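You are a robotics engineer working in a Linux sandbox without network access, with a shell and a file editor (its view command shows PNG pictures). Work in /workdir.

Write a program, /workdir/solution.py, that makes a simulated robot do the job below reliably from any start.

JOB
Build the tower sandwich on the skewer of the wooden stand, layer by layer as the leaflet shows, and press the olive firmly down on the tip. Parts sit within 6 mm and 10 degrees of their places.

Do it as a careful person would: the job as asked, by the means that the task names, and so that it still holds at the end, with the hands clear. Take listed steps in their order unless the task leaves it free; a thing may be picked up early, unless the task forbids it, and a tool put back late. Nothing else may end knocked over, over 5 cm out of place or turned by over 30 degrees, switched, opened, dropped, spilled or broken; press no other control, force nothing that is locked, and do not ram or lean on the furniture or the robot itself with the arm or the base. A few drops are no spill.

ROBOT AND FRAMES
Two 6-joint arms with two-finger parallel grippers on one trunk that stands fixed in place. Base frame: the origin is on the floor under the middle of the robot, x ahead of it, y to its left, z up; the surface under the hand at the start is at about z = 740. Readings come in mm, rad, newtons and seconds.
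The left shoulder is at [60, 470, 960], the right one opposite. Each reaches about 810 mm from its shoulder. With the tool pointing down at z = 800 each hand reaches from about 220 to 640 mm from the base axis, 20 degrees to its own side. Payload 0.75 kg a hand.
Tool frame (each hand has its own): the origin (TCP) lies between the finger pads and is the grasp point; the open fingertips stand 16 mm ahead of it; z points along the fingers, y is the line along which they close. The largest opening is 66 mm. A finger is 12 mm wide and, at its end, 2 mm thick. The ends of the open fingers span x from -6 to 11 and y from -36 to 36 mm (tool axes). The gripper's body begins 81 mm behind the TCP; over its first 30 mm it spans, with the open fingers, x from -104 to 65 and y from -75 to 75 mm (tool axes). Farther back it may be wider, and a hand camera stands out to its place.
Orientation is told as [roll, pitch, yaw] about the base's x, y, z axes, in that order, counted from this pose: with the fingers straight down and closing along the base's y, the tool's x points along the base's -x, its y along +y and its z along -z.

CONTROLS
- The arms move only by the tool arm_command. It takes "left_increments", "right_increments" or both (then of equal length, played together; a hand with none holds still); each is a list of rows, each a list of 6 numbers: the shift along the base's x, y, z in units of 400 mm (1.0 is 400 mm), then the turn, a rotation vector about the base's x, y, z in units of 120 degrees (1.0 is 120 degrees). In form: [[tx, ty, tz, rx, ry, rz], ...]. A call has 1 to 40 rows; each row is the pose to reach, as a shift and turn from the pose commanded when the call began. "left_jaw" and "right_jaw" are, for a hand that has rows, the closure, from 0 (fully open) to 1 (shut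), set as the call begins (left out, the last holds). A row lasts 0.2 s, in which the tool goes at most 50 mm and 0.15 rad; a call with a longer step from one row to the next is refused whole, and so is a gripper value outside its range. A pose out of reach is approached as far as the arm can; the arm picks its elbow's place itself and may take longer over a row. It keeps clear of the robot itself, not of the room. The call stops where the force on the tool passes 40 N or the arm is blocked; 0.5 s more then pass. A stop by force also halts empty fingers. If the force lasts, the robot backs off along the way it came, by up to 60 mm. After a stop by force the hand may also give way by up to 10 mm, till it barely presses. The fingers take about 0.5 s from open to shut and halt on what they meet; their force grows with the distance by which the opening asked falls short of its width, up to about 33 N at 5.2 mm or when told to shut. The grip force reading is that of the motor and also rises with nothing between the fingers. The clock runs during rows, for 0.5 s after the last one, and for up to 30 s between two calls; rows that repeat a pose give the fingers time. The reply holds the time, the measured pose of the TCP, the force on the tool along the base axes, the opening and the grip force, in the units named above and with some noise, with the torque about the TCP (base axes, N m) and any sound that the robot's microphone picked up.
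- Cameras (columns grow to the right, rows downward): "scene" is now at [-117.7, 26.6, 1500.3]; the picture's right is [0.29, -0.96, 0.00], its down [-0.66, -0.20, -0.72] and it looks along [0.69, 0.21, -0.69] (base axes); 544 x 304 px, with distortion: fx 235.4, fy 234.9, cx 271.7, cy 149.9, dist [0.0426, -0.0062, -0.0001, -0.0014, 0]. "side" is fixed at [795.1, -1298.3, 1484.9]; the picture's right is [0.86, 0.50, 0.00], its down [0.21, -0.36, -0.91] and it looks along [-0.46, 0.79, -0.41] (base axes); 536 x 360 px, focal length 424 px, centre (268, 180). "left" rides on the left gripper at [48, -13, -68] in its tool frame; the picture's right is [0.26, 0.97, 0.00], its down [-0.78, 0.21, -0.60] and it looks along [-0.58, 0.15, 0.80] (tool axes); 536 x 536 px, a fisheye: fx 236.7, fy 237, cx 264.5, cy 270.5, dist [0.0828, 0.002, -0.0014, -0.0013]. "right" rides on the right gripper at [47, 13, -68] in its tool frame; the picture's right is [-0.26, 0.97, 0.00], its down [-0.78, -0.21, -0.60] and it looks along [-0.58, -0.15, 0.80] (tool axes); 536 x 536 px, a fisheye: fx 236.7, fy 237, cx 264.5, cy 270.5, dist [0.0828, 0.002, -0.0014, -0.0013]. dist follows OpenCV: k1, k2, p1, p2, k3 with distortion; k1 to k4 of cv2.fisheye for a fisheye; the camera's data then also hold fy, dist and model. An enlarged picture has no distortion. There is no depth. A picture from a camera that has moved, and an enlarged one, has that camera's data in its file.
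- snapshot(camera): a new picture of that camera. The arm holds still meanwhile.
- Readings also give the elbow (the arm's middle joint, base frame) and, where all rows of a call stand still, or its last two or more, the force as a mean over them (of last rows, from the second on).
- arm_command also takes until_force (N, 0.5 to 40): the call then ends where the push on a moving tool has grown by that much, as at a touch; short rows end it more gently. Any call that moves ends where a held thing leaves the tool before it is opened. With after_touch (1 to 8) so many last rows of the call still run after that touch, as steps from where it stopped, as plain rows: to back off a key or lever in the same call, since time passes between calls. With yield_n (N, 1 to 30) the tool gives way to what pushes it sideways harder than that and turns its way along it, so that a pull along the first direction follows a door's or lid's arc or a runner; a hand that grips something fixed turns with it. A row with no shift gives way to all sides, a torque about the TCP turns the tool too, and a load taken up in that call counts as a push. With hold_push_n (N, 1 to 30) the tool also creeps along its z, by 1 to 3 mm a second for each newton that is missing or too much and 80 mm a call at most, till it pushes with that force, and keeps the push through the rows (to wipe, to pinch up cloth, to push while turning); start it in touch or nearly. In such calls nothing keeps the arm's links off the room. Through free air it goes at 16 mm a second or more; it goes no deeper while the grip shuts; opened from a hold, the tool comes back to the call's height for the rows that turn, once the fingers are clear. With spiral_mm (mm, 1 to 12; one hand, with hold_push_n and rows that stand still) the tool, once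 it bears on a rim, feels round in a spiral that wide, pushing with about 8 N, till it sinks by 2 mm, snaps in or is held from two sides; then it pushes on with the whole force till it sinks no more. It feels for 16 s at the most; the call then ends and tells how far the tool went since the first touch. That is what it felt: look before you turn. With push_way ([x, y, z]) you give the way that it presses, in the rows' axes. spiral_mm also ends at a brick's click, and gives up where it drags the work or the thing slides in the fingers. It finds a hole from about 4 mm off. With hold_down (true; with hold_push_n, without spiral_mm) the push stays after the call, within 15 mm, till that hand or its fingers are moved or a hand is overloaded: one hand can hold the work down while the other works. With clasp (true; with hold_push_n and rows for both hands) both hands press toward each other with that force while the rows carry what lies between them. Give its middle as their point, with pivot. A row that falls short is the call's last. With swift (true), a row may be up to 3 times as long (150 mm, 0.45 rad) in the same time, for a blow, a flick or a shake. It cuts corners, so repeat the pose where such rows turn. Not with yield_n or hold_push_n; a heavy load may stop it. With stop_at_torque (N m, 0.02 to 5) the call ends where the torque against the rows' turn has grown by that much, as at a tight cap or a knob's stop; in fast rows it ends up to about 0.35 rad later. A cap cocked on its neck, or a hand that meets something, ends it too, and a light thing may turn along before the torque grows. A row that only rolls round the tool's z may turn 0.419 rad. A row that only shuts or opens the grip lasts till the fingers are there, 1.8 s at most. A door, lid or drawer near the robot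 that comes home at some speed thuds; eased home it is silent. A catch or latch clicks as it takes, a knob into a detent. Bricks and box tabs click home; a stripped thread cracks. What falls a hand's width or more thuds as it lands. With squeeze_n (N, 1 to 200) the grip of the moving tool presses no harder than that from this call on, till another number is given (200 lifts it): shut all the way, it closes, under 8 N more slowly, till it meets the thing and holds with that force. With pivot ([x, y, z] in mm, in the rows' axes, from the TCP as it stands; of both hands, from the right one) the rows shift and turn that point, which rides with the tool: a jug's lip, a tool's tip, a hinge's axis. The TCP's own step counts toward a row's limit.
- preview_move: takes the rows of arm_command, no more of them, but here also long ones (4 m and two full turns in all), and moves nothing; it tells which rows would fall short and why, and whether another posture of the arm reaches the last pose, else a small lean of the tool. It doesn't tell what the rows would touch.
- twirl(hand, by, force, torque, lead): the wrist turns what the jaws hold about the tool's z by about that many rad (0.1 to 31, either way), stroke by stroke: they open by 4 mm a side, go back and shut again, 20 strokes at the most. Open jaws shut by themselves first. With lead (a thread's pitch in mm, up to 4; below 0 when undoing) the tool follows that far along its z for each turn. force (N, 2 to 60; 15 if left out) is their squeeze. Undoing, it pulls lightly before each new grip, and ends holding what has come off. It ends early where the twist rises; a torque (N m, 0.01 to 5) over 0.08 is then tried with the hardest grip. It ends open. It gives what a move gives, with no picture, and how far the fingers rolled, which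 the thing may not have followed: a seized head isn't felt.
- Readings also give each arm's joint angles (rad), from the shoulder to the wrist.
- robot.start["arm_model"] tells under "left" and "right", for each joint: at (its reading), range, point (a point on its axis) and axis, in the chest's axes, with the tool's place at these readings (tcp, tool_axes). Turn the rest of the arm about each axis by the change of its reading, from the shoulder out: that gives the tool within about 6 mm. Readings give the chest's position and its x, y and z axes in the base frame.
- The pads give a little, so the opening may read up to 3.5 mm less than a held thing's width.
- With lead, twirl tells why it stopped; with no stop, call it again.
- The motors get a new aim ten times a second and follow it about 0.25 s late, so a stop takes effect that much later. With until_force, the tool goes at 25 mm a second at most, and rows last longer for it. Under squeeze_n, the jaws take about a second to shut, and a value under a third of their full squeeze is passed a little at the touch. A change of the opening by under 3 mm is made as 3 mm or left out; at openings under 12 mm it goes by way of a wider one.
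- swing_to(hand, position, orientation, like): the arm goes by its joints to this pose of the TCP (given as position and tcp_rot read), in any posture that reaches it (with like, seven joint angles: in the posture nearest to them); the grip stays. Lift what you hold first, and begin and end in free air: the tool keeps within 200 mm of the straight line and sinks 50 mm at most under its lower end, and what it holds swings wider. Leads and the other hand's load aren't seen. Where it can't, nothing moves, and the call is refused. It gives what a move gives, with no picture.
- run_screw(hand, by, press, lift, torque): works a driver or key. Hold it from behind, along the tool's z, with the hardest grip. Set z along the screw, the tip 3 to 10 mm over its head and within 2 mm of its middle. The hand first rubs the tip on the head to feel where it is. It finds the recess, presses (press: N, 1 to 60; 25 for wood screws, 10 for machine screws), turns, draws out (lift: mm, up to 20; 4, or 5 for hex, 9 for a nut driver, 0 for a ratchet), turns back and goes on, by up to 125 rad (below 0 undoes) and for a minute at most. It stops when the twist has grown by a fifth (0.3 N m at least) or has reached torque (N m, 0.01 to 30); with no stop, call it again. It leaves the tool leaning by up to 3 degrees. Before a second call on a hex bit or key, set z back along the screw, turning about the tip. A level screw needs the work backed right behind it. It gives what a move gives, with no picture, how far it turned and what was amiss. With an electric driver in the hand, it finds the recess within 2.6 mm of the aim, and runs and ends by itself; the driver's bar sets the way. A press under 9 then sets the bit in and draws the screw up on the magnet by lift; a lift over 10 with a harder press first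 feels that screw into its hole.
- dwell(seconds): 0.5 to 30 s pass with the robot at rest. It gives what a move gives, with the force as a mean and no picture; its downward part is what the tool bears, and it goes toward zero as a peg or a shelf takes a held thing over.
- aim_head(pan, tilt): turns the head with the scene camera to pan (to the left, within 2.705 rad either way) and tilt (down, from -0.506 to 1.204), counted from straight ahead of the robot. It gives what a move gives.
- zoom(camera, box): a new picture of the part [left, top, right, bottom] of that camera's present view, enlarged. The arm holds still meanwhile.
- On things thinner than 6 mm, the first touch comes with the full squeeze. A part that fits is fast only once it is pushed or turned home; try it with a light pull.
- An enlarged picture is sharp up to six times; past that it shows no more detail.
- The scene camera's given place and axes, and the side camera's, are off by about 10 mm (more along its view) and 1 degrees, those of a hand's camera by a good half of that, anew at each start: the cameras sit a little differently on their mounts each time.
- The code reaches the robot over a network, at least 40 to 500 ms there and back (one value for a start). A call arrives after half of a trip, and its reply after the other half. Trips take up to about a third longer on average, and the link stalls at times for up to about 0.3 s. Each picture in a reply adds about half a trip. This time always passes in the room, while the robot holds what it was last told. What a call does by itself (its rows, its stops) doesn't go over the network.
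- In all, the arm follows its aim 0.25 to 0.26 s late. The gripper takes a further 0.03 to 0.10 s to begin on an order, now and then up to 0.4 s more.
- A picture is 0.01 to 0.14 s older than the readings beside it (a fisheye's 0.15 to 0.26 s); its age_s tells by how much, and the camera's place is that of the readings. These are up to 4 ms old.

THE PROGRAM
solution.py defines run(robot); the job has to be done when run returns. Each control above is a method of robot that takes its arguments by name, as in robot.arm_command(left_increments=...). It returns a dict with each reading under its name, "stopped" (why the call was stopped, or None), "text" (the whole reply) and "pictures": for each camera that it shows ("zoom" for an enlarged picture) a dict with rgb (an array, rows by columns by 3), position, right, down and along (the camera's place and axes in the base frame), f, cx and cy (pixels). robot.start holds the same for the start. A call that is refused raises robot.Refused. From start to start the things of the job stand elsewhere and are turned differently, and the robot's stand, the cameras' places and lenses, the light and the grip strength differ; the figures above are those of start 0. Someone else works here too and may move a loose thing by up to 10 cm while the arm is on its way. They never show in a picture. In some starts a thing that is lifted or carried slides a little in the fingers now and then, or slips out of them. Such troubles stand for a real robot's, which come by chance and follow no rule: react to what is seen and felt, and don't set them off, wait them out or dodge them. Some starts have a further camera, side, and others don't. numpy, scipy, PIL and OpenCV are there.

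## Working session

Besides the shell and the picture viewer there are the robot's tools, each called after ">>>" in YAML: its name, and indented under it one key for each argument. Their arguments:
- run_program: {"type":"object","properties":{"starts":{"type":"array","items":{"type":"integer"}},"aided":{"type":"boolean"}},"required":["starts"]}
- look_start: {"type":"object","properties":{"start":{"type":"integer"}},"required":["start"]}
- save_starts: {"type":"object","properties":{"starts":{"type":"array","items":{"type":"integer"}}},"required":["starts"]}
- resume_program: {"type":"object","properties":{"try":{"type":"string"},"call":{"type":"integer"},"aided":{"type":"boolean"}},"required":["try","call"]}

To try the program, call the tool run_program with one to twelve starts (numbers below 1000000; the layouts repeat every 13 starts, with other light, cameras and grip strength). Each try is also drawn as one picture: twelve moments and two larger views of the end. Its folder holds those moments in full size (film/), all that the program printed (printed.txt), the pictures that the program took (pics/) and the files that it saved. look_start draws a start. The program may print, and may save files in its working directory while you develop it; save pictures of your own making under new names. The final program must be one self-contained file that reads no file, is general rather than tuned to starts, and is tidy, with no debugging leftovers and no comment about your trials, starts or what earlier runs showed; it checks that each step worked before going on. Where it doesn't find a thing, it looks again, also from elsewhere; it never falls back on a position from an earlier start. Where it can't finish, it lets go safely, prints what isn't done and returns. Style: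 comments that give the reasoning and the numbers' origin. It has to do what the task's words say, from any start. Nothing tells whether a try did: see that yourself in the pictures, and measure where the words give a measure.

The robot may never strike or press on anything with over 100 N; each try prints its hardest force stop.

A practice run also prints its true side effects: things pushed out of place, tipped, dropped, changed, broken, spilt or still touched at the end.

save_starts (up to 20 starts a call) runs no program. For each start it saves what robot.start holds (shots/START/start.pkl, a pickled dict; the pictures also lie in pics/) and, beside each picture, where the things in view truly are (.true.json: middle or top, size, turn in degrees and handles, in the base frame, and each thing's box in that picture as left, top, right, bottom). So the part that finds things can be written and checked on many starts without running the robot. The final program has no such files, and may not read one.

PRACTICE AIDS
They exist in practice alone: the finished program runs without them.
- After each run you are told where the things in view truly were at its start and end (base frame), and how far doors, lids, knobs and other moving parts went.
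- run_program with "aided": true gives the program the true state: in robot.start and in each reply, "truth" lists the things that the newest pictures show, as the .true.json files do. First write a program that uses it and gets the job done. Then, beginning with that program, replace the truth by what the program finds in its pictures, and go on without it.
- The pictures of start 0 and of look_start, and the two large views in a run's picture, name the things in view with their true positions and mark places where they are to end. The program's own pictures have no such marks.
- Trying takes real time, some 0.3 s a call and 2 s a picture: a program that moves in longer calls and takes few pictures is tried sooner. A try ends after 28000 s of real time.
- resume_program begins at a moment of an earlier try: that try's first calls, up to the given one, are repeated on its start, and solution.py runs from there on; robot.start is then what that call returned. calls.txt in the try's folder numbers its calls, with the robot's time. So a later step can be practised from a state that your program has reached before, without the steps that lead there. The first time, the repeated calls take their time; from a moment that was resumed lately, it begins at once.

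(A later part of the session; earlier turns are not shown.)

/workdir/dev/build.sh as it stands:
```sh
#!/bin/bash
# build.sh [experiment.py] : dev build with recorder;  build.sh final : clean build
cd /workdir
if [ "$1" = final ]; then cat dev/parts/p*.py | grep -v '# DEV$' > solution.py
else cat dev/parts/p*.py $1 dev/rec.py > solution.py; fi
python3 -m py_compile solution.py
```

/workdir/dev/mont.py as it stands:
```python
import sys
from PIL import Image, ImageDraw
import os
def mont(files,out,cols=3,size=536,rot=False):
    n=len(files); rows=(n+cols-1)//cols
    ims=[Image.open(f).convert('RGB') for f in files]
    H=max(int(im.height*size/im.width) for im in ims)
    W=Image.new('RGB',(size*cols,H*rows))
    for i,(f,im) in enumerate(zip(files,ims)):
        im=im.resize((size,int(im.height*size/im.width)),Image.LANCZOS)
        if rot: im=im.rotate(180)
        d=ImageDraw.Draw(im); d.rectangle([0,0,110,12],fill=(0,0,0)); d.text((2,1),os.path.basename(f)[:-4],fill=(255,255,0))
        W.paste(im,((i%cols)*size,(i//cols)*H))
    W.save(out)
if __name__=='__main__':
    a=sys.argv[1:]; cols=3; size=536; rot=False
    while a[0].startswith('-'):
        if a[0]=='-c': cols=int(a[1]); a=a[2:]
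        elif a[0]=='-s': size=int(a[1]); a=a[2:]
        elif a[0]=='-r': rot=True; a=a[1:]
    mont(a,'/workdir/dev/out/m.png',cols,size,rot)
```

```bash
cd /workdir && cat dev/parts/p4_arm.py
```

```text
# ---------------------------------------------------------------- moving

WIDEST = 66  # the fingers' largest opening

# An obstacle: an upright prism from the floor to `top`, with rounded corners.
Box = namedtuple("Box", "x y yaw half_x half_y corner top")


def post(x, y, radius, top):
    return Box(x, y, 0, radius, radius, radius, top)


# What the arms refuse to enter of the robot's own body: its base plate and two pillars.
BODY = [Box(0, 0, 0, 200, 900, 0, 828), post(60, 470, 115, 1000), post(60, -470, 115, 1000)]


def box_around(piece):
    kind, top = piece.kind, piece.surface[:, 2].max()
    if piece.tilt > 0.15:
        reach = np.linalg.norm((piece.surface - piece.middle)[:, :2], axis=1).max()
        return post(*piece.middle[:2], reach, top)
    yaw = np.arctan2(piece.frame[1, 0], piece.frame[0, 0])
    return Box(*piece.middle[:2], yaw, kind.width / 2, kind.width / 2, kind.corner, top)


def sideways(boxes, points):
    """Level distance of each point from each box (last axis); negative inside."""
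    x, y, yaw, half_x, half_y, corner, _ = np.reshape(boxes, (-1, 7)).T
    dx, dy = points[..., 0, None] - x, points[..., 1, None] - y
    a = np.abs(dx * np.cos(yaw) + dy * np.sin(yaw)) - half_x + corner
    b = np.abs(dy * np.cos(yaw) - dx * np.sin(yaw)) - half_y + corner
    return np.hypot(np.maximum(a, 0), np.maximum(b, 0)) + np.minimum(np.maximum(a, b), 0) - corner


def clearance(boxes, centres, radii, table=True):
    """Least gap between a set of balls (or each of a stack of sets) and the boxes or table."""
    side, above = sideways(boxes, centres), centres[..., 2, None] - [box.top for box in boxes]
    apart = np.where((side > 0) & (above > 0), np.hypot(side, above), np.maximum(side, above))
    floor = centres[..., 2] - TABLE_Z if table else np.inf
    return (np.minimum(apart.min(axis=-1, initial=np.inf), floor) - radii).min(axis=-1)


# The hand as the other hand's camera shows it, in the tool frame. A finger is a wedge; each
# section gives z, its span along x, and its span outward from the fingertip's inner face.
FINGER = [(14.7, -2.5, 8, 0, 2), (8, -5.5, 9.5, 0.7, 5.5), (0, -9, 11, 1.5, 9),
          (-12, -14, 13.5, 2.5, 15), (-30, -23, 18, 4, 24), (-50, -31, 28, 6, 29),
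          (-68, -24, 20, 6, 29)]
# Balls (x, y, z, radius) of the left hand: rail, hand camera, wrist, and the block on its back.
PALM = ([(-3, y, -88, 24) for y in range(-57, 58, 19)] + [(53, -13, -82, 13), (30, -8, -85, 10)]
        + [(-15, 0, -118, 30), (-15, 0, -155, 32), (0, 0, -195, 35)]
        + [(-55, 0, -122, 16)] + [(-90, y, -114, 23) for y in (-12, 0, 12)])


@cache
def hand_balls(sign, opening):
    """Balls (x, y, z, radius in the tool frame) that fill the hand; sign is +1 for the left."""
    balls = [(x, sign * y, z, radius) for x, y, z, radius in PALM]
    for z, back, front, inner, outer in FINGER:
        radius = (outer - inner) / 2
        balls += [(x, side * (opening / 2 + inner + radius), z, radius)
                  for x in (back + radius, front - radius) for side in (-1, 1)]
    return np.array(balls, float)


class Link:
    """The robot, its latest readings, and the sounds that it has heard."""

    def __init__(self, robot):
        self.robot, self.readings, self.sounds = robot, robot.start, ""
        self.tints = {name: tint_of(data["rgb"]) for name, data in robot.start["pictures"].items()}

    def command(self, name, **arguments):
        try:
            self.readings = getattr(self.robot, name)(**arguments)
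        except self.robot.Refused as refusal:
            raise Trouble(f"the robot refused {name}: {refusal}") from refusal
        self.sounds += str(self.readings.get("heard", ""))
        return self.readings["stopped"]

    def picture(self, camera, box=None):
        if box is None:
            data = self.robot.snapshot(camera=camera)["pictures"][camera]
        else:
            data = self.robot.zoom(camera=camera, box=[int(v) for v in box])["pictures"]["zoom"]
        return Picture(data, self.tints[camera])


class Arm:
    """One arm. Poses handed in and out are true ones, as far as the calibration knows."""

    # The unknown errors and their likely sizes: six joints' zeros, sag of the four loaded
    # joints (rad per m of lever), the place and tilt of the arm's foot, the camera's place and aim.
    SPREAD = np.array([0.02, 0.02, 0.02, 0.05, 0.05, 0.05, 0.005, 0.006, 0.01, 0.01,
                       1, 1, 2, 0.005, 0.005, 5, 5, 5, 0.012, 0.012, 0.012])
    LONGEST_ROW = np.array([49, 0.145])  # the robot allows 50 mm and 0.15 rad
    STRIDE = np.array([36, 0.12])  # per row, on long moves
    # By so much, at the least, friction lets each joint stay behind its aim.
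    FRICTION = np.array([0.002, 0.016, 0.005, 0.002, 0.003, 0.002])
    STIFFNESS = np.array([200, 250, 380, 55, 80, 20])  # N m per rad, after the force readings

    def __init__(self, link, side):
        self.link, self.side, self.sign = link, side, 1 if side == "left" else -1
        start = link.robot.start
        self.chain = Chain(start["arm_model"][side], np.array(start["chest position"]))
        self.errors = np.zeros(len(self.SPREAD))
        self.lead = np.zeros(6)  # how far each joint's aim is ahead of it
        self.lens = Picture(start["pictures"][side], link.tints[side])
        self.mount = np.linalg.inv(self.read) @ self.lens.given
        self.held = None  # the piece in the fingers, with its pose in the tool frame
        self.mishaps = []  # the tool's poses in which a step of the present layer has failed

    def reading(self, name):
        return self.link.readings[f"{self.side}_{name}"]

    @property
    def read(self):
        rotation = Rotation.from_euler("xyz", self.reading("tcp_rot")).as_matrix()
        return pose(rotation @ TOOL_DOWN, self.reading("position"))

    @property
    def angles(self):
        """The joints' own readings are coarser than the tool's, so they only tell the posture."""
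        coarse = self.chain.from_readings(self.reading("joint angles"))
        fine = self.chain.inverse(self.read)
        return fine if np.abs(fine - coarse).max() < 0.05 else coarse

    @property
    def tool(self):
        return self.correction(self.angles, self.errors) @ self.read

    def joint_errors(self, angles, errors):
        return errors[:6] + np.r_[0, errors[6:10], 0] * self.chain.levers(angles)

    def foot_error(self, errors):
        shoulder = self.chain.shoulder
        true_foot = pose(from_rotvec([*errors[13:15], 0]), shoulder + errors[10:13])
        return true_foot @ pose(position=-shoulder)

    @staticmethod
    def mount_error(errors):
        return pose(from_rotvec(errors[18:21]), errors[15:18])

    def correction(self, angles, errors):
        """Takes a pose that is read at these angles to the true one."""
        true = self.foot_error(errors) @ self.chain.forward(angles + self.joint_errors(angles, errors))
        return true @ np.linalg.inv(self.chain.forward(angles))

    @property
    def camera(self):
        """The hand camera's true pose in the tool frame."""
        return self.mount @ self.mount_error(self.errors)

    def angles_for(self, tool):
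        """The angles to be read when the tool is truly at this pose (or stack of poses)."""
        true = self.chain.inverse(np.linalg.inv(self.foot_error(self.errors)) @ tool)
        return true - self.joint_errors(true - self.errors[:6], self.errors)

    def slack(self, angles):
        """How far the posture is from the joints' stops, a straight elbow and a straight wrist."""
        low = np.maximum(self.chain.low + 0.03, [-1.9, 0, 0.38, -2.8, 0.2, -2.9])
        high = np.minimum(self.chain.high - 0.05, [1.9, 2.3, 2.6, 2.8, 2.1, 2.9])
        return np.nan_to_num(np.minimum(angles - low, high - angles), nan=-1).min(axis=-1)

    def clearance(self, boxes, angles, opening=None, table=True):
        """Least gap of hand and forearm from the boxes at these angles (or stack). With no
        opening given, the hand is taken as it is, with what it holds."""
        balls = hand_balls(self.sign, round(opening or self.reading("width")))
        if self.held and not opening:
            balls = np.vstack([balls, [*self.held.middle, 0.6 * self.held.kind.width]])
        tool, joints, _ = self.chain.links(angles + self.joint_errors(angles, self.errors))
        share = np.linspace(0, 1, 9)[:, None]
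        forearm = joints[..., 2, None, :] * (1 - share) + joints[..., 4, None, :] * share
        centres = np.concatenate([place(tool, balls[:, :3]), forearm], axis=-2)
        centres = place(self.foot_error(self.errors), centres)
        return clearance(boxes, centres, np.r_[balls[:, 3], [45] * len(share)], table)

    def send(self, steps, **options):
        """One call with these steps from the commanded pose. Returns why it stopped, if so."""
        rows = np.array(steps) / ([400] * 3 + [np.radians(120)] * 3)
        return self.link.command("arm_command", **options, **{f"{self.side}_increments": rows.tolist()})

    def push(self, newtons):
        """Press down harder by this force, or less hard. Each joint's aim goes ahead by as much as
        the joint will give, so the tool doesn't creep sideways. In free air it sinks instead."""
        tool, joints, axes = self.chain.links(self.angles)
        torques = np.sum(axes * np.cross(tool[:3, 3] - joints, -newtons * UP), axis=1) / 1000
        step = gap(tool, self.chain.forward(self.angles + torques / self.STIFFNESS))
        shares = np.r_[np.linspace(0, 1, int(abs(newtons) / 3) + 4)[1:], [1] * 4]
        return self.send(shares[:, None] * step)

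    def follow(self, path, rest=3, opening=None, **options):
        """Move through these angles, a row each, then rest so that the soft joints settle.

        The rows are reckoned from where the tool has got to, which cancels its sag. A joint that
        turns back has its aim carried across the friction at once. Returns why it stopped, if so.
        """
        path = np.array([self.angles, *path])
        start, aims = self.chain.forward(path[0] + self.lead), []
        for before, after in zip(path, path[1:]):
            self.lead = np.clip(self.lead + 10 * (after - before), -self.FRICTION, self.FRICTION)
            last = aims[-1] if aims else start
            step = gap(last, self.chain.forward(after + self.lead))
            parts = int(np.max(np.linalg.norm(step.reshape(2, 3), axis=1) / self.LONGEST_ROW)) + 1
            aims += [nudged(last, step * (part + 1) / parts) for part in range(parts)]
        aims += [aims[-1] if aims else start] * rest
        if opening is not None:
            options[f"{self.side}_jaw"] = float(np.clip(1 - opening / WIDEST, 0, 1))
        while aims:
            steps = [gap(start, aim) for aim in aims[:40]]
            # A row's turn is told from the call's start, and must stay below half a circle.
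            count = next((i for i, s in enumerate(steps) if np.linalg.norm(s[3:]) > 2.9), len(steps))
            stopped = self.send(steps[:count], **options)
            if stopped:
                return stopped
            start, aims = aims[count - 1], aims[count:]
        return None

    def line(self, start, end, stride):
        """Angles along a straight line between two poses."""
        step = gap(start, end)
        size = max(np.linalg.norm(step[:3]) / stride, np.linalg.norm(step[3:]) / self.STRIDE[1])
        shares = np.linspace(0, 1, int(size) + 2)[1:]
        return self.angles_for(np.array([nudged(start, step * share) for share in shares]))

    def glide(self, target, stride=15, **options):
        """Go straight to a near pose."""
        path = self.line(self.tool, target, stride)
        if self.slack(path).min() < min(self.slack(self.angles), 0) - 0.1:
            raise Trouble(f"the {self.side} arm can't reach that far")
        self.arrive(target, self.follow(path, **options))

    def arrive(self, target, stopped):
        """Check a move. The soft joints end up to 15 mm off; more than 30 means it fell short."""
        if stopped:
            raise Trouble(f"the {self.side} arm {stopped}")
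        if np.linalg.norm(gap(target, self.tool)[:3]) > 30:
            raise Trouble(f"the {self.side} arm fell short of its aim")

    def settle(self, target, level=1.0, height=1.5, **options):
        """Go straight to a near pose, and correct what the joints' friction leaves over."""
        for _ in range(4):
            self.glide(target, **options)
            off = gap(target, self.tool)
            if np.linalg.norm(off[:2]) < level and abs(off[2]) < height:
                return
        if np.linalg.norm(off[:2]) > level + 2 or abs(off[2]) > height + 4:
            raise Trouble(f"the {self.side} arm doesn't get to its aim")

    def sweep(self, start, end, fineness=1):
        """Angles along an even move of all joints, a row's stride apart."""
        shares = np.linspace(0, 1, 9)[:, None]
        tools = self.chain.forward(start + (end - start) * shares)
        shift = np.linalg.norm(np.diff(tools[:, :3, 3], axis=0), axis=1).max()
        twist = np.linalg.norm(np.diff(tools[:, :3, :3], axis=0), axis=(1, 2)).max() / np.sqrt(2)
        rows = max(8 * shift / self.STRIDE[0], 8 * twist / self.STRIDE[1],
                   np.abs(end - start).max() / 0.15)
        return start + (end - start) * np.linspace(0, 1, int(rows * fineness) + 2)[1:, None]

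    def route(self, goal, boxes, margin):
        """Corner postures of a short way to the goal that keeps a margin from the boxes."""
        start = self.angles
        ends = self.clearance(boxes, np.array([start, goal]))
        body = min(self.clearance(BODY, np.array([start, goal]), table=False).min() - 1, 5)

        def cost(a, b):
            """A leg's length, and a fine for each mm by which it comes too near."""
            angles = self.sweep(a, b, 2)
            tips, room = self.chain.forward(angles)[:, :3, 3], self.clearance(boxes, angles)
            if room.min() < min(*ends, 8) - 3 or self.clearance(BODY, angles, table=False).min() < body:
                return np.inf
            # The ends may be closer to things than the margin, which builds up from there.
            needed = np.min([np.linalg.norm(tips - self.chain.forward(end)[:3, 3], axis=1) * 0.25
                             + there - 1 for end, there in zip((start, goal), ends)], axis=0)
            return length(a, b) + max(np.max(np.minimum(needed, margin) - room), 0)

        def length(a, b):  # the weights tell roughly how far each joint moves the hand
            return np.linalg.norm((b - a) * [3, 3, 2, 0.5, 1, 0.3])

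        def detours(angles):
            tool = self.chain.forward(angles)
            inward = np.r_[unit((self.chain.shoulder - tool[:3, 3])[:2]), 0]
            asides = [back * inward for back in (0, 60, 140, 240)] + [
                side * np.cross(UP, inward) for side in (-140, -60, 60, 140)]
            shifts = [up * UP + aside for up in (0, 40, 90, 160, 240, 340) for aside in asides]
            vias = self.chain.inverse(np.array([shifted(tool, shift) for shift in shifts[1:]]))
            return [(angles, 0)] + [(via, cost(angles, via)) for via in vias[self.slack(vias) > 0]]

        firsts, lasts, best, way = detours(start), detours(goal), np.inf, None
        pairs = [(first + last + length(a, b), a, b) for a, first in firsts for b, last in lasts]
        for least, a, b in sorted(pairs, key=lambda pair: pair[0]):
            if least >= best:
                break
            total = least - length(a, b) + cost(a, b)
            if total < best:
                best, way = total, [start, a, b, goal]
        if way is None:
            raise Trouble(f"the {self.side} arm finds no free way")
        return way

    def travel(self, target, boxes, margin=20, **options):
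        """Go to a far pose, round the boxes."""
        goal = self.angles_for(target)
        if self.slack(goal) < -0.02:
            raise Trouble(f"the {self.side} arm can't reach that pose")
        for _ in range(3):
            way, path = self.route(goal, boxes, margin), []
            for a, b in zip(way, way[1:]):
                if a is not b:  # a repeated pose keeps the trailing arm from cutting the corner
                    path += path[-1:] + list(self.sweep(a, b))
            stopped = self.follow(path, **options)
            if stopped or np.linalg.norm(gap(target, self.tool)[:3]) < 30:
                break
            # A call ends at a row that is out of reach: draw the hand in a little and go on.
            self.follow([self.angles + [0, 0.1, 0.15, 0, 0, 0]], rest=0)
        self.arrive(target, stopped)
        # The sag has changed on the way, so the shoulder may now be at either side of its friction.
        # Its torque tells which: about -3 N m when it was last driven up, and 2 N m when down.
        _, joints, axes = self.chain.links(self.angles)
        torque = axes[1] @ np.cross(joints[4] - joints[1], self.reading("force")) / 1000
        self.lead[1] = self.FRICTION[1] * np.interp(torque, (-2, 1), (1, -1))

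    def look(self, point=None, radius=0):
        """A picture from the hand; enlarged round a ball if one is given."""
        box = None
        if point is not None:
            self.lens.frame = self.tool @ self.camera
            middle = self.lens.project(point)[0]
            half = 250 * np.arctan2(radius, np.linalg.norm(point - self.lens.frame[:3, 3]))
            half = np.clip(half, 45, 200)  # a box of 90 px is the sharp limit of six times
            middle = np.clip(middle, half, self.lens.size - half)
            box = np.r_[middle - half, middle + half]
        picture = self.link.picture(self.side, box)
        picture.angles = self.angles
        self.relocate(picture)
        return picture

    def relocate(self, picture):
        picture.frame = (self.correction(picture.angles, self.errors) @ picture.given
                         @ self.mount_error(self.errors))
```

```bash
cd /workdir/runs/052_start1006/pics && ls | grep png | sort -n | awk -F_ '$1>895 && $1<931' | tr '\n' ' '; python3 /workdir/dev/mont.py -c 4 -s 330 $(ls | grep png | sort -n | awk -F_ '$1>901 && $1<920') 929_zoom.png 926_zoom.png 945_zoom.png 942_zoom.png 948_zoom.png 954_zoom.png 958_zoom.png 962_zoom.png
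```

```text
908_scene.png 909_zoom.png 910_zoom.png 911_zoom.png 912_zoom.png 913_zoom.png 914_zoom.png 924_scene.png 925_zoom.png 926_zoom.png 927_zoom.png 928_zoom.png 929_zoom.png 930_zoom.png 
```

```bash
cd /workdir/runs/052_start1006/pics && ls | grep png | sort -n | awk -F_ '$1>860 && $1<909' | tr '\n' ' '; python3 /workdir/dev/mont.py -c 4 -s 330 $(ls | grep png | sort -n | awk -F_ '$1>884 && $1<908') 913_zoom.png 929_zoom.png 926_zoom.png 945_zoom.png 942_zoom.png 948_zoom.png 954_zoom.png 958_zoom.png 962_zoom.png 974_zoom.png 994_zoom.png; awk '$1>835 && $1<895 {print $1,$2,$4}' ../calls.txt | tr '\n' ';' | sed 's/arm_command/A/g; s/snapshot/S/g; s/zoom/Z/g'
```

```text
865_zoom.png 868_zoom.png 870_zoom.png 873_zoom.png 880_scene.png 881_zoom.png 882_zoom.png 883_zoom.png 884_zoom.png 885_zoom.png 886_zoom.png 908_scene.png 836 1485.9 Z;837 1486.1 Z;838 1486.4 Z;839 1486.8 Z;840 1493.4 A;841 1495.5 A;842 1496.9 A;843 1499.0 A;844 1501.0 A;845 1503.1 A;846 1505.2 A;847 1507.3 A;848 1509.3 A;849 1511.4 A;850 1513.4 A;851 1515.5 A;852 1517.6 A;853 1519.7 A;854 1521.7 A;855 1523.8 A;856 1525.9 A;857 1528.0 A;858 1532.4 A;859 1535.3 A;860 1540.3 A;861 1540.5 S;862 1540.8 Z;863 1541.0 Z;864 1541.2 Z;865 1541.5 Z;866 1541.8 Z;867 1542.0 Z;868 1549.5 A;869 1551.1 A;870 1552.2 A;871 1554.2 A;872 1555.7 A;873 1558.4 A;874 1562.0 A;875 1567.8 A;876 1569.1 A;877 1569.3 S;878 1569.5 Z;879 1569.8 Z;880 1570.1 Z;881 1570.3 Z;882 1570.6 Z;883 1570.9 Z;884 1578.9 A;885 1580.2 A;886 1582.1 A;887 1583.6 A;888 1585.1 A;889 1586.5 A;890 1587.8 A;891 1589.1 A;892 1595.5 A;893 1595.7 S;894 1595.9 Z;
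```

View /workdir/dev/out/m.png

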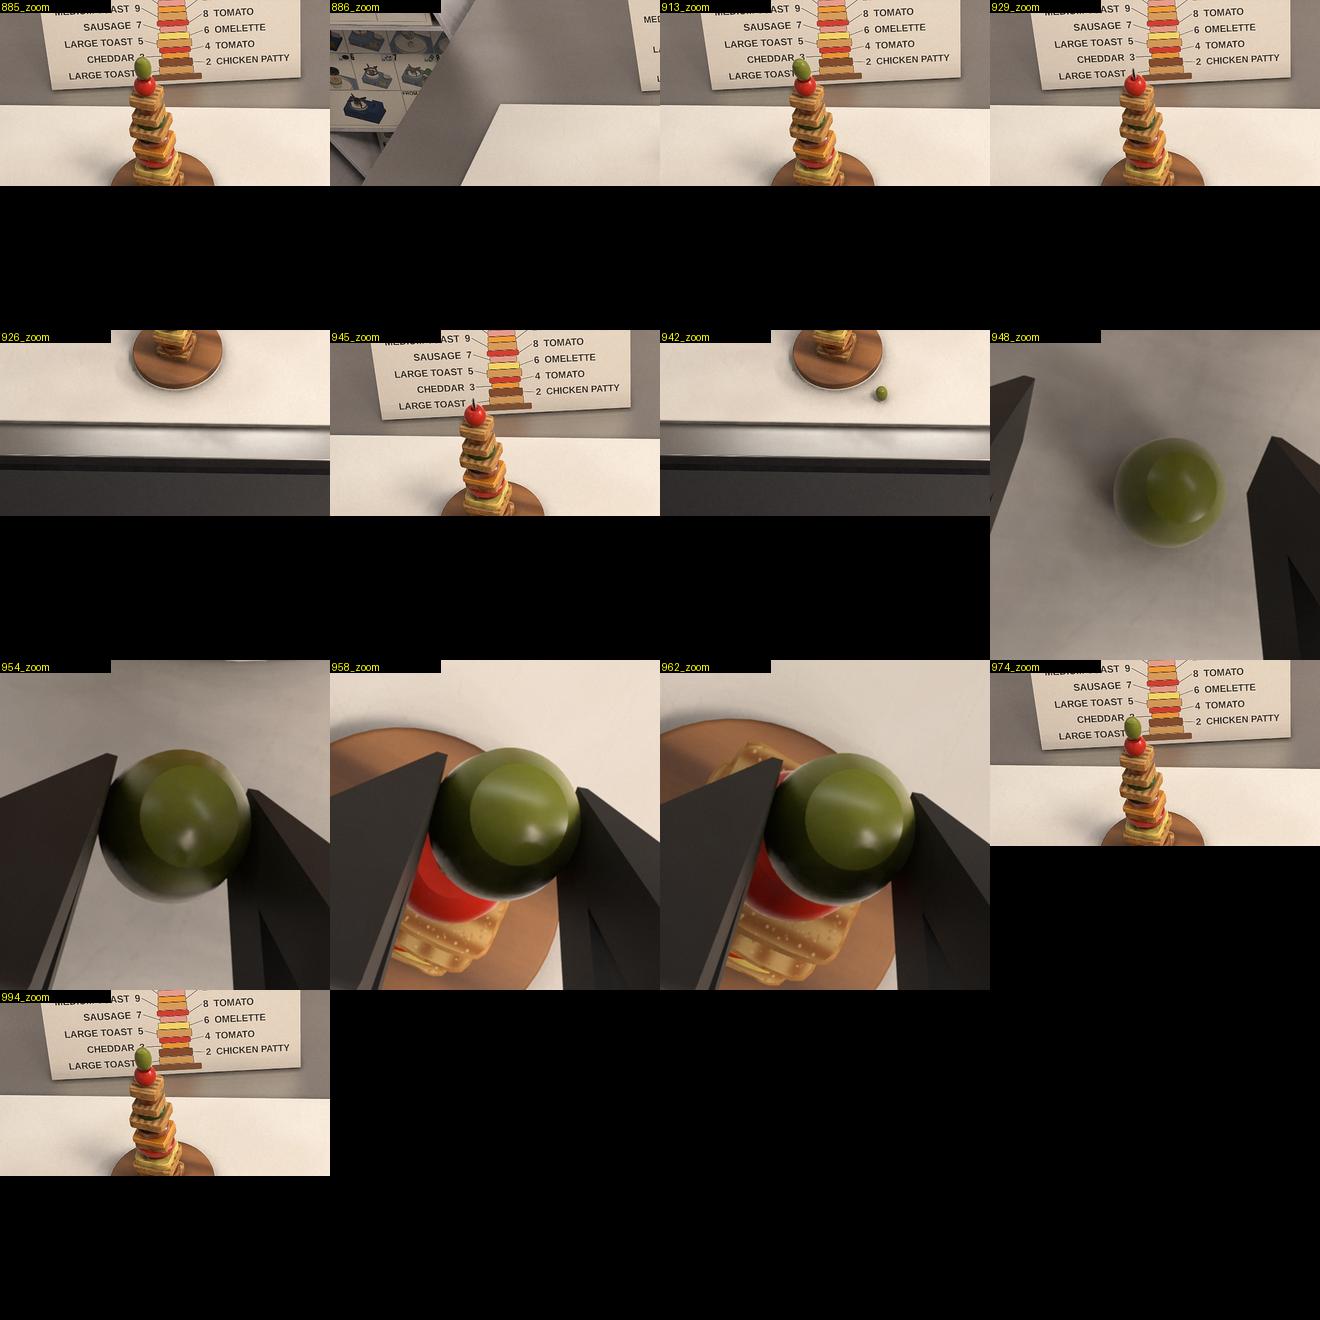

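```bash
cd /workdir && cp -r dev/parts dev/parts_c13 && dev/build.sh && cat dev/brief.sh
```

```text
#!/bin/bash
# brief.sh run : the unusual lines of a log
awk '
/LAYER/ {print; next}
/Trouble|DROP|merged|Error|stopped|short|heard|found|PRESS|press|agreeing|set down/ {print; next}
/ held / {s=$0; gsub(/[\[\]]/," ",s); split(s,a," "); if (a[3]^2+a[4]^2>6 || a[5]<0.55 || a[7]^2>25) print; next}
/ tip / {s=$0; gsub(/[\[\]]/," ",s); split(s,a," "); if (a[3]^2+a[4]^2>3 || a[5]<0.48) print; next}
/ locate | both / {s=$0; gsub(/[\[\]]/," ",s); split(s,a," "); if (a[3]^2+a[4]^2+a[5]^2>9 || a[9]>1.2) print; next}
/ through | down / {s=$0; gsub(/[\[\]]/," ",s); split(s,a," "); if (a[3]^2+a[4]^2>5 || a[5]^2>20) print; next}
/grown/ {if (($3>0.1 && $3<0.85) || ($3>0.6 && $4>4)) print; next}
/table/ {if ($0 !~ /\[\]/) print; next}
' /workdir/runs/$1/log.txt | cut -c1-170 | if [ "$2" = -l ]; then cat; else awk '/LAYER/ && !/RELAY/ {last=$0; next} {if (last) print last; last=""; print}'; fi
```

>>> run_program:
  starts: [1014,1027,1008,1009,1010,1011,1012]

```text
start 1014: the program ran to its end; ended at 1654 s after 964 calls; force stops 0; side effects: none; picture: runs/054_start1014/film.png
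truly, at the start (base frame, mm): wooden skewer stand middle [515.0, 106.0, 874.0], turned 87.0 degrees; large toast square middle [628.0, 313.0, 758.0], turned -92.0 degrees; chicken patty middle [645.0, 197.0, 758.0], turned 87.0 degrees; cheddar square middle [351.0, -79.0, 756.0], turned 150.0 degrees; tomato round middle [644.0, -289.0, 756.0], turned -111.0 degrees; large toast square middle [674.0, 440.0, 757.0], turned -151.0 degrees; omelette square middle [502.0, 242.0, 757.0], turned 10.0 degrees; sausage round middle [457.0, -296.0, 757.0], turned 160.0 degrees; tomato round middle [683.0, -191.0, 752.0], turned 71.0 degrees; medium toast square middle [367.0, 288.0, 758.0], turned 124.0 degrees; cheddar square middle [629.0, -116.0, 756.0], turned -83.0 degrees; sausage round middle [514.0, -190.0, 757.0], turned -2.0 degrees; cucumber round middle [392.0, -231.0, 756.0], turned 80.0 degrees; medium toast square middle [522.0, 479.0, 758.0], turned -121.0 degrees; cucumber round middle [390.0, -165.0, 756.0], turned 51.0 degrees; small toast square middle [364.0, 208.0, 758.0], turned 119.0 degrees
truly, at the end (base frame, mm): wooden skewer stand middle [515.0, 106.0, 874.0], turned 87.0 degrees; large toast square middle [514.0, 107.0, 821.0], turned -4.0 degrees; chicken patty middle [515.0, 106.0, 791.0], turned 140.0 degrees; cheddar square middle [515.0, 107.0, 802.0], turned -94.0 degrees; tomato round middle [515.0, 107.0, 811.0], turned -88.0 degrees; large toast square middle [513.0, 106.0, 778.0], turned 87.0 degrees; omelette square middle [514.0, 105.0, 833.0], turned 85.0 degrees; sausage round middle [515.0, 108.0, 883.0], turned 39.0 degrees; tomato round middle [514.0, 107.0, 853.0], turned 83.0 degrees; medium toast square middle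 [513.0, 106.0, 863.0], turned 177.0 degrees; cheddar square middle [514.0, 107.0, 874.0], turned -94.0 degrees; sausage round middle [514.0, 107.0, 843.0], turned 26.0 degrees; cucumber round middle [514.0, 107.0, 914.0], turned 85.0 degrees; medium toast square middle [514.0, 107.0, 904.0], turned 87.0 degrees; cucumber round middle [514.0, 106.0, 893.0], turned 107.0 degrees; small toast square middle [515.0, 107.0, 953.0], turned 177.0 degrees
All layers are on the skewer, and the olive has snapped home.
real 1406 s {'arm_command': 965, 'aim_head': 0, 'dwell': 0, 'snapshot': 79, 'zoom': 214} cpu 124 MB 498

start 1027: the program ran to its end; ended at 1636 s after 943 calls; force stops 0; side effects: none; picture: runs/054_start1027/film.png
truly, at the start (base frame, mm): wooden skewer stand middle [515.0, 106.0, 874.0], turned 87.0 degrees; large toast square middle [628.0, 313.0, 758.0], turned -92.0 degrees; chicken patty middle [645.0, 197.0, 758.0], turned 87.0 degrees; cheddar square middle [351.0, -79.0, 756.0], turned 150.0 degrees; tomato round middle [644.0, -289.0, 756.0], turned -111.0 degrees; large toast square middle [674.0, 440.0, 757.0], turned -151.0 degrees; omelette square middle [502.0, 242.0, 757.0], turned 10.0 degrees; sausage round middle [457.0, -296.0, 757.0], turned 160.0 degrees; tomato round middle [683.0, -191.0, 752.0], turned 71.0 degrees; medium toast square middle [367.0, 288.0, 758.0], turned 124.0 degrees; cheddar square middle [629.0, -116.0, 756.0], turned -83.0 degrees; sausage round middle [514.0, -190.0, 757.0], turned -2.0 degrees; cucumber round middle [392.0, -231.0, 756.0], turned 80.0 degrees; medium toast square middle [522.0, 479.0, 758.0], turned -121.0 degrees; cucumber round middle [390.0, -165.0, 756.0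], turned 51.0 degrees; small toast square middle [364.0, 208.0, 758.0], turned 119.0 degrees
truly, at the end (base frame, mm): wooden skewer stand middle [515.0, 106.0, 874.0], turned 87.0 degrees; large toast square middle [514.0, 107.0, 821.0], turned -3.0 degrees; chicken patty middle [516.0, 106.0, 791.0], turned 136.0 degrees; cheddar square middle [514.0, 107.0, 802.0], turned -93.0 degrees; tomato round middle [515.0, 107.0, 811.0], turned -83.0 degrees; large toast square middle [515.0, 107.0, 778.0], turned 176.0 degrees; omelette square middle [514.0, 106.0, 833.0], turned 87.0 degrees; sausage round middle [514.0, 107.0, 883.0], turned 11.0 degrees; tomato round middle [514.0, 107.0, 853.0], turned 71.0 degrees; medium toast square middle [514.0, 106.0, 863.0], turned 177.0 degrees; cheddar square middle [514.0, 106.0, 874.0], turned -93.0 degrees; sausage round middle [515.0, 107.0, 843.0], turned 15.0 degrees; cucumber round middle [515.0, 106.0, 914.0], turned 83.0 degrees; medium toast square middle [515.0, 106.0, 904.0], turned 88.0 degrees; cucumber round middle [515.0, 107.0, 893.0], turned 122.0 degrees; small toast square middle [515.0, 106.0, 953.0], turned 178.0 degrees
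All layers are on the skewer, and the olive has snapped home.
real 1360 s {'arm_command': 927, 'aim_head': 0, 'dwell': 1, 'snapshot': 76, 'zoom': 212} cpu 122 MB 498

start 1008: the program ran to its end; ended at 1336 s after 841 calls; force stops 0; side effects: none; picture: runs/054_start1008/film.png
truly, at the start (base frame, mm): wooden skewer stand middle [450.0, 90.0, 874.0], turned -90.0 degrees; large toast square middle [560.0, 340.0, 758.0], turned -90.0 degrees; chicken patty middle [586.0, 137.0, 758.0], turned -80.0 degrees; cheddar square middle [309.0, 65.0, 756.0], turned -17.0 degrees; tomato round middle [627.0, -315.0, 754.0], turned 72.0 degrees; large toast square middle [549.0, 493.0, 758.0], turned -87.0 degrees; omelette square middle [400.0, 233.0, 757.0], turned -42.0 degrees; sausage round middle [370.0, -195.0, 757.0], turned 26.0 degrees; tomato round middle [556.0, -184.0, 756.0], turned -137.0 degrees; medium toast square middle [301.0, 431.0, 758.0], turned 35.0 degrees; cheddar square middle [644.0, -204.0, 751.0], turned -75.0 degrees; sausage round middle [557.0, -315.0, 757.0], turned -13.0 degrees; cucumber round middle [436.0, -163.0, 756.0], turned -68.0 degrees; medium toast square middle [460.0, 399.0, 758.0], turned -54.0 degrees; cucumber round middle [331.0, -310.0, 756.0], turned -65.0 degrees; small toast square middle [301.0, 348.0, 758.0], turned -4.0 degrees
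truly, at the end (base frame, mm): wooden skewer stand middle [450.0, 90.0, 874.0], turned -90.0 degrees; large toast square middle [449.0, 91.0, 821.0], turned -89.0 degrees; chicken patty middle [448.0, 91.0, 791.0], turned -134.0 degrees; cheddar square middle [448.0, 90.0, 802.0], turned 1.0 degrees; tomato round middle [450.0, 91.0, 811.0], turned 109.0 degrees; large toast square middle [449.0, 90.0, 778.0], turned 1.0 degrees; omelette square middle [451.0, 90.0, 833.0], turned 90.0 degrees; sausage round middle [451.0, 91.0, 843.0], turned 150.0 degrees; tomato round middle [450.0, 91.0, 853.0], turned -42.0 degrees; medium toast square middle [449.0, 89.0, 863.0], turned -179.0 degrees; cheddar square middle [449.0, 90.0, 874.0], turned -90.0 degrees; sausage round middle [449.0, 89.0, 883.0], turned -23.0 degrees; cucumber round middle [450.0, 90.0, 893.0], turned -37.0 degrees; medium toast square middle [450.0, 90.0, 904.0], turned -90.0 degrees; cucumber round middle [451.0, 90.0, 914.0], turned -118.0 degrees; small toast square middle [450.0, 89.0, 953.0], turned -180.0 degrees
Layer 10: the cheddar sits awry in the fingers.
All layers are on the skewer, and the olive has snapped home.
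real 1137 s {'arm_command': 764, 'aim_head': 0, 'dwell': 1, 'snapshot': 69, 'zoom': 181} cpu 104 MB 463

start 1009: the program ran to its end; ended at 1263 s after 791 calls; force stops 0; side effects: none; picture: runs/054_start1009/film.png
truly, at the start (base frame, mm): wooden skewer stand middle [442.0, 95.0, 874.0], turned 166.0 degrees; large toast square middle [601.0, 332.0, 758.0], turned -90.0 degrees; chicken patty middle [620.0, 197.0, 758.0], turned -179.0 degrees; cheddar square middle [465.0, -167.0, 756.0], turned 30.0 degrees; tomato round middle [651.0, -316.0, 756.0], turned 68.0 degrees; large toast square middle [531.0, 503.0, 758.0], turned -43.0 degrees; omelette square middle [506.0, 238.0, 757.0], turned -91.0 degrees; sausage round middle [505.0, -296.0, 757.0], turned 1.0 degrees; tomato round middle [636.0, -170.0, 756.0], turned -11.0 degrees; medium toast square middle [345.0, 360.0, 758.0], turned 78.0 degrees; cheddar square middle [606.0, 84.0, 756.0], turned 64.0 degrees; sausage round middle [562.0, -189.0, 757.0], turned -75.0 degrees; cucumber round middle [431.0, -257.0, 756.0], turned 0.0 degrees; medium toast square middle [432.0, 519.0, 758.0], turned -93.0 degrees; cucumber round middle [380.0, -318.0, 756.0], turned -138.0 degrees; small toast square middle [345.0, 479.0, 758.0], turned -87.0 degrees
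truly, at the end (base frame, mm): wooden skewer stand middle [442.0, 95.0, 874.0], turned 166.0 degrees; large toast square middle [441.0, 95.0, 821.0], turned -14.0 degrees; chicken patty middle [442.0, 95.0, 791.0], turned -123.0 degrees; cheddar square middle [441.0, 97.0, 802.0], turned 166.0 degrees; tomato round middle [441.0, 97.0, 811.0], turned 96.0 degrees; large toast square middle [442.0, 97.0, 778.0], turned -14.0 degrees; omelette square middle [441.0, 96.0, 833.0], turned -14.0 degrees; sausage round middle [440.0, 97.0, 843.0], turned -28.0 degrees; tomato round middle [441.0, 96.0, 853.0], turned 55.0 degrees; medium toast square middle [440.0, 97.0, 863.0], turned -104.0 degrees; cheddar square middle [441.0, 96.0, 874.0], turned -13.0 degrees; sausage round middle [441.0, 94.0, 883.0], turned 18.0 degrees; cucumber round middle [442.0, 96.0, 914.0], turned 79.0 degrees; medium toast square middle [441.0, 96.0, 904.0], turned -104.0 degrees; cucumber round middle [443.0, 96.0, 893.0], turned -31.0 degrees; small toast square middle [442.0, 96.0, 925.0], turned -103.0 degrees
All layers are on the skewer, and the olive has snapped home.
real 1098 s {'arm_command': 740, 'aim_head': 0, 'dwell': 1, 'snapshot': 68, 'zoom': 168} cpu 101 MB 472

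start 1010: the program ran to its end; ended at 1611 s after 970 calls; force stops 0; side effects: none; picture: runs/054_start1010/film.png
truly, at the start (base frame, mm): wooden skewer stand middle [500.0, 140.0, 874.0], turned -90.0 degrees; large toast square middle [642.0, 382.0, 758.0], turned 165.0 degrees; chicken patty middle [610.0, 295.0, 758.0], turned -84.0 degrees; cheddar square middle [469.0, -292.0, 756.0], turned 165.0 degrees; tomato round middle [626.0, -144.0, 756.0], turned 5.0 degrees; large toast square middle [633.0, 516.0, 758.0], turned -121.0 degrees; omelette square middle [515.0, 295.0, 757.0], turned -91.0 degrees; sausage round middle [682.0, -266.0, 752.0], turned 20.0 degrees; tomato round middle [598.0, -269.0, 756.0], turned 79.0 degrees; medium toast square middle [473.0, 386.0, 758.0], turned -117.0 degrees; cheddar square middle [623.0, 130.0, 756.0], turned -63.0 degrees; sausage round middle [515.0, -110.0, 757.0], turned -86.0 degrees; cucumber round middle [509.0, -194.0, 756.0], turned 128.0 degrees; medium toast square middle [523.0, 536.0, 758.0], turned 60.0 degrees; cucumber round middle [418.0, -138.0, 756.0], turned -82.0 degrees; small toast square middle [403.0, 280.0, 758.0], turned -84.0 degrees
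truly, at the end (base frame, mm): wooden skewer stand middle [500.0, 140.0, 874.0], turned -90.0 degrees; large toast square middle [501.0, 140.0, 821.0], turned 2.0 degrees; chicken patty middle [501.0, 139.0, 791.0], turned -96.0 degrees; cheddar square middle [498.0, 141.0, 874.0], turned -179.0 degrees; tomato round middle [500.0, 141.0, 853.0], turned -13.0 degrees; large toast square middle [500.0, 139.0, 778.0], turned 92.0 degrees; omelette square middle [499.0, 140.0, 833.0], turned -89.0 degrees; sausage round middle [499.0, 141.0, 883.0], turned 20.0 degrees; tomato round middle [499.0, 142.0, 811.0], turned -165.0 degrees; medium toast square middle [499.0, 140.0, 904.0], turned 1.0 degrees; cheddar square middle [498.0, 140.0, 802.0], turned -89.0 degrees; sausage round middle [500.0, 142.0, 843.0], turned 24.0 degrees; cucumber round middle [499.0, 140.0, 914.0], turned -132.0 degrees; medium toast square middle [499.0, 141.0, 863.0], turned 1.0 degrees; cucumber round middle [499.0, 140.0, 893.0], turned -36.0 degrees; small toast square middle [499.0, 141.0, 925.0], turned 1.0 degrees
All layers are on the skewer, and the olive has snapped home.
real 1340 s {'arm_command': 920, 'aim_head': 0, 'dwell': 1, 'snapshot': 73, 'zoom': 201} cpu 123 MB 493

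start 1011: the program ran to its end; ended at 1490 s after 929 calls; force stops 0; side effects: none; picture: runs/054_start1011/film.png
truly, at the start (base frame, mm): wooden skewer stand middle [450.0, 190.0, 874.0], turned -90.0 degrees; large toast square middle [581.0, 437.0, 758.0], turned -18.0 degrees; chicken patty middle [544.0, 316.0, 758.0], turned 111.0 degrees; cheddar square middle [440.0, -224.0, 756.0], turned -8.0 degrees; tomato round middle [630.0, -88.0, 753.0], turned -75.0 degrees; large toast square middle [536.0, 575.0, 758.0], turned 160.0 degrees; omelette square middle [423.0, 328.0, 757.0], turned 85.0 degrees; sausage round middle [635.0, -171.0, 752.0], turned -97.0 degrees; tomato round middle [537.0, -111.0, 756.0], turned -111.0 degrees; medium toast square middle [301.0, 583.0, 758.0], turned -31.0 degrees; cheddar square middle [586.0, 16.0, 756.0], turned -169.0 degrees; sausage round middle [465.0, -60.0, 757.0], turned -86.0 degrees; cucumber round middle [321.0, -201.0, 756.0], turned 136.0 degrees; medium toast square middle [448.0, 574.0, 758.0], turned -10.0 degrees; cucumber round middle [438.0, -116.0, 756.0], turned -3.0 degrees; small toast square middle [294.0, 499.0, 756.0], turned -48.0 degrees
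truly, at the end (base frame, mm): wooden skewer stand middle [450.0, 190.0, 874.0], turned -90.0 degrees; large toast square middle [450.0, 190.0, 821.0], turned -90.0 degrees; chicken patty middle [450.0, 191.0, 791.0], turned -167.0 degrees; cheddar square middle [450.0, 191.0, 802.0], turned 0.0 degrees; tomato round middle [449.0, 191.0, 853.0], turned -43.0 degrees; large toast square middle [451.0, 189.0, 778.0], turned -180.0 degrees; omelette square middle [450.0, 191.0, 833.0], turned -179.0 degrees; sausage round middle [449.0, 191.0, 883.0], turned -107.0 degrees; tomato round middle [449.0, 191.0, 811.0], turned -113.0 degrees; medium toast square middle [449.0, 189.0, 863.0], turned 90.0 degrees; cheddar square middle [450.0, 191.0, 874.0], turned -180.0 degrees; sausage round middle [450.0, 191.0, 843.0], turned -56.0 degrees; cucumber round middle [450.0, 191.0, 914.0], turned -146.0 degrees; medium toast square middle [449.0, 191.0, 904.0], turned 90.0 degrees; cucumber round middle [450.0, 190.0, 893.0], turned 64.0 degrees; small toast square middle [449.0, 190.0, 953.0], turned 90.0 degrees
Layer 8: the tomato can't be gripped as planned.
All layers are on the skewer, and the olive has snapped home.
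real 1294 s {'arm_command': 866, 'aim_head': 0, 'dwell': 0, 'snapshot': 75, 'zoom': 192} cpu 139 MB 467

start 1012: the program ran to its end; ended at 1663 s after 939 calls; force stops 0; side effects: none; picture: runs/054_start1012/film.png
truly, at the start (base frame, mm): wooden skewer stand middle [404.0, 54.0, 874.0], turned 2.0 degrees; large toast square middle [560.0, 340.0, 758.0], turned -90.0 degrees; chicken patty middle [567.0, 202.0, 758.0], turned 5.0 degrees; cheddar square middle [292.0, -96.0, 753.0], turned -99.0 degrees; tomato round middle [599.0, -317.0, 756.0], turned 106.0 degrees; large toast square middle [582.0, 459.0, 758.0], turned 52.0 degrees; omelette square middle [465.0, 245.0, 757.0], turned -91.0 degrees; sausage round middle [488.0, -230.0, 757.0], turned 149.0 degrees; tomato round middle [408.0, -297.0, 756.0], turned 92.0 degrees; medium toast square middle [381.0, 317.0, 758.0], turned 42.0 degrees; cheddar square middle [666.0, -209.0, 744.0], turned -169.0 degrees; sausage round middle [558.0, -195.0, 757.0], turned -81.0 degrees; cucumber round middle [339.0, -240.0, 756.0], turned 53.0 degrees; medium toast square middle [353.0, 509.0, 758.0], turned 5.0 degrees; cucumber round middle [375.0, -160.0, 756.0], turned -86.0 degrees; small toast square middle [313.0, 189.0, 758.0], turned -62.0 degrees
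truly, at the end (base frame, mm): wooden skewer stand middle [404.0, 54.0, 874.0], turned 2.0 degrees; large toast square middle [405.0, 53.0, 821.0], turned 1.0 degrees; chicken patty middle [404.0, 54.0, 791.0], turned -23.0 degrees; cheddar square middle [404.0, 53.0, 802.0], turned -179.0 degrees; tomato round middle [404.0, 52.0, 853.0], turned -141.0 degrees; large toast square middle [404.0, 54.0, 778.0], turned -88.0 degrees; omelette square middle [404.0, 55.0, 833.0], turned -89.0 degrees; sausage round middle [403.0, 54.0, 843.0], turned -62.0 degrees; tomato round middle [405.0, 54.0, 811.0], turned 35.0 degrees; medium toast square middle [402.0, 54.0, 904.0], turned 1.0 degrees; cheddar square middle [404.0, 54.0, 874.0], turned 91.0 degrees; sausage round middle [404.0, 54.0, 883.0], turned -40.0 degrees; cucumber round middle [403.0, 53.0, 914.0], turned 14.0 degrees; medium toast square middle [403.0, 54.0, 863.0], turned 1.0 degrees; cucumber round middle [404.0, 53.0, 893.0], turned -53.0 degrees; small toast square middle [403.0, 55.0, 953.0], turned 91.0 degrees
Layer 10: the right arm stopped in row 22 (right hand): the held thing left the tool; the commanded pose is now the measured one.
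Layer 12: the cucumber sits awry in the fingers.
Layer 12: the right arm stopped in row 6 (right hand): the held thing left the tool; the commanded pose is now the measured one.
Layer 19: the right arm stopped in row 6 (right hand): the held thing left the tool; the commanded pose is now the measured one.
Layer 19: the olive can't be gripped as planned.
Layer 19: the olive can't be gripped as planned.
Layer 19: the olive can't be gripped as planned.
All layers are on the skewer, and the olive has snapped home.
real 1428 s {'arm_command': 943, 'aim_head': 1, 'dwell': 1, 'snapshot': 83, 'zoom': 238} cpu 140 MB 526
```

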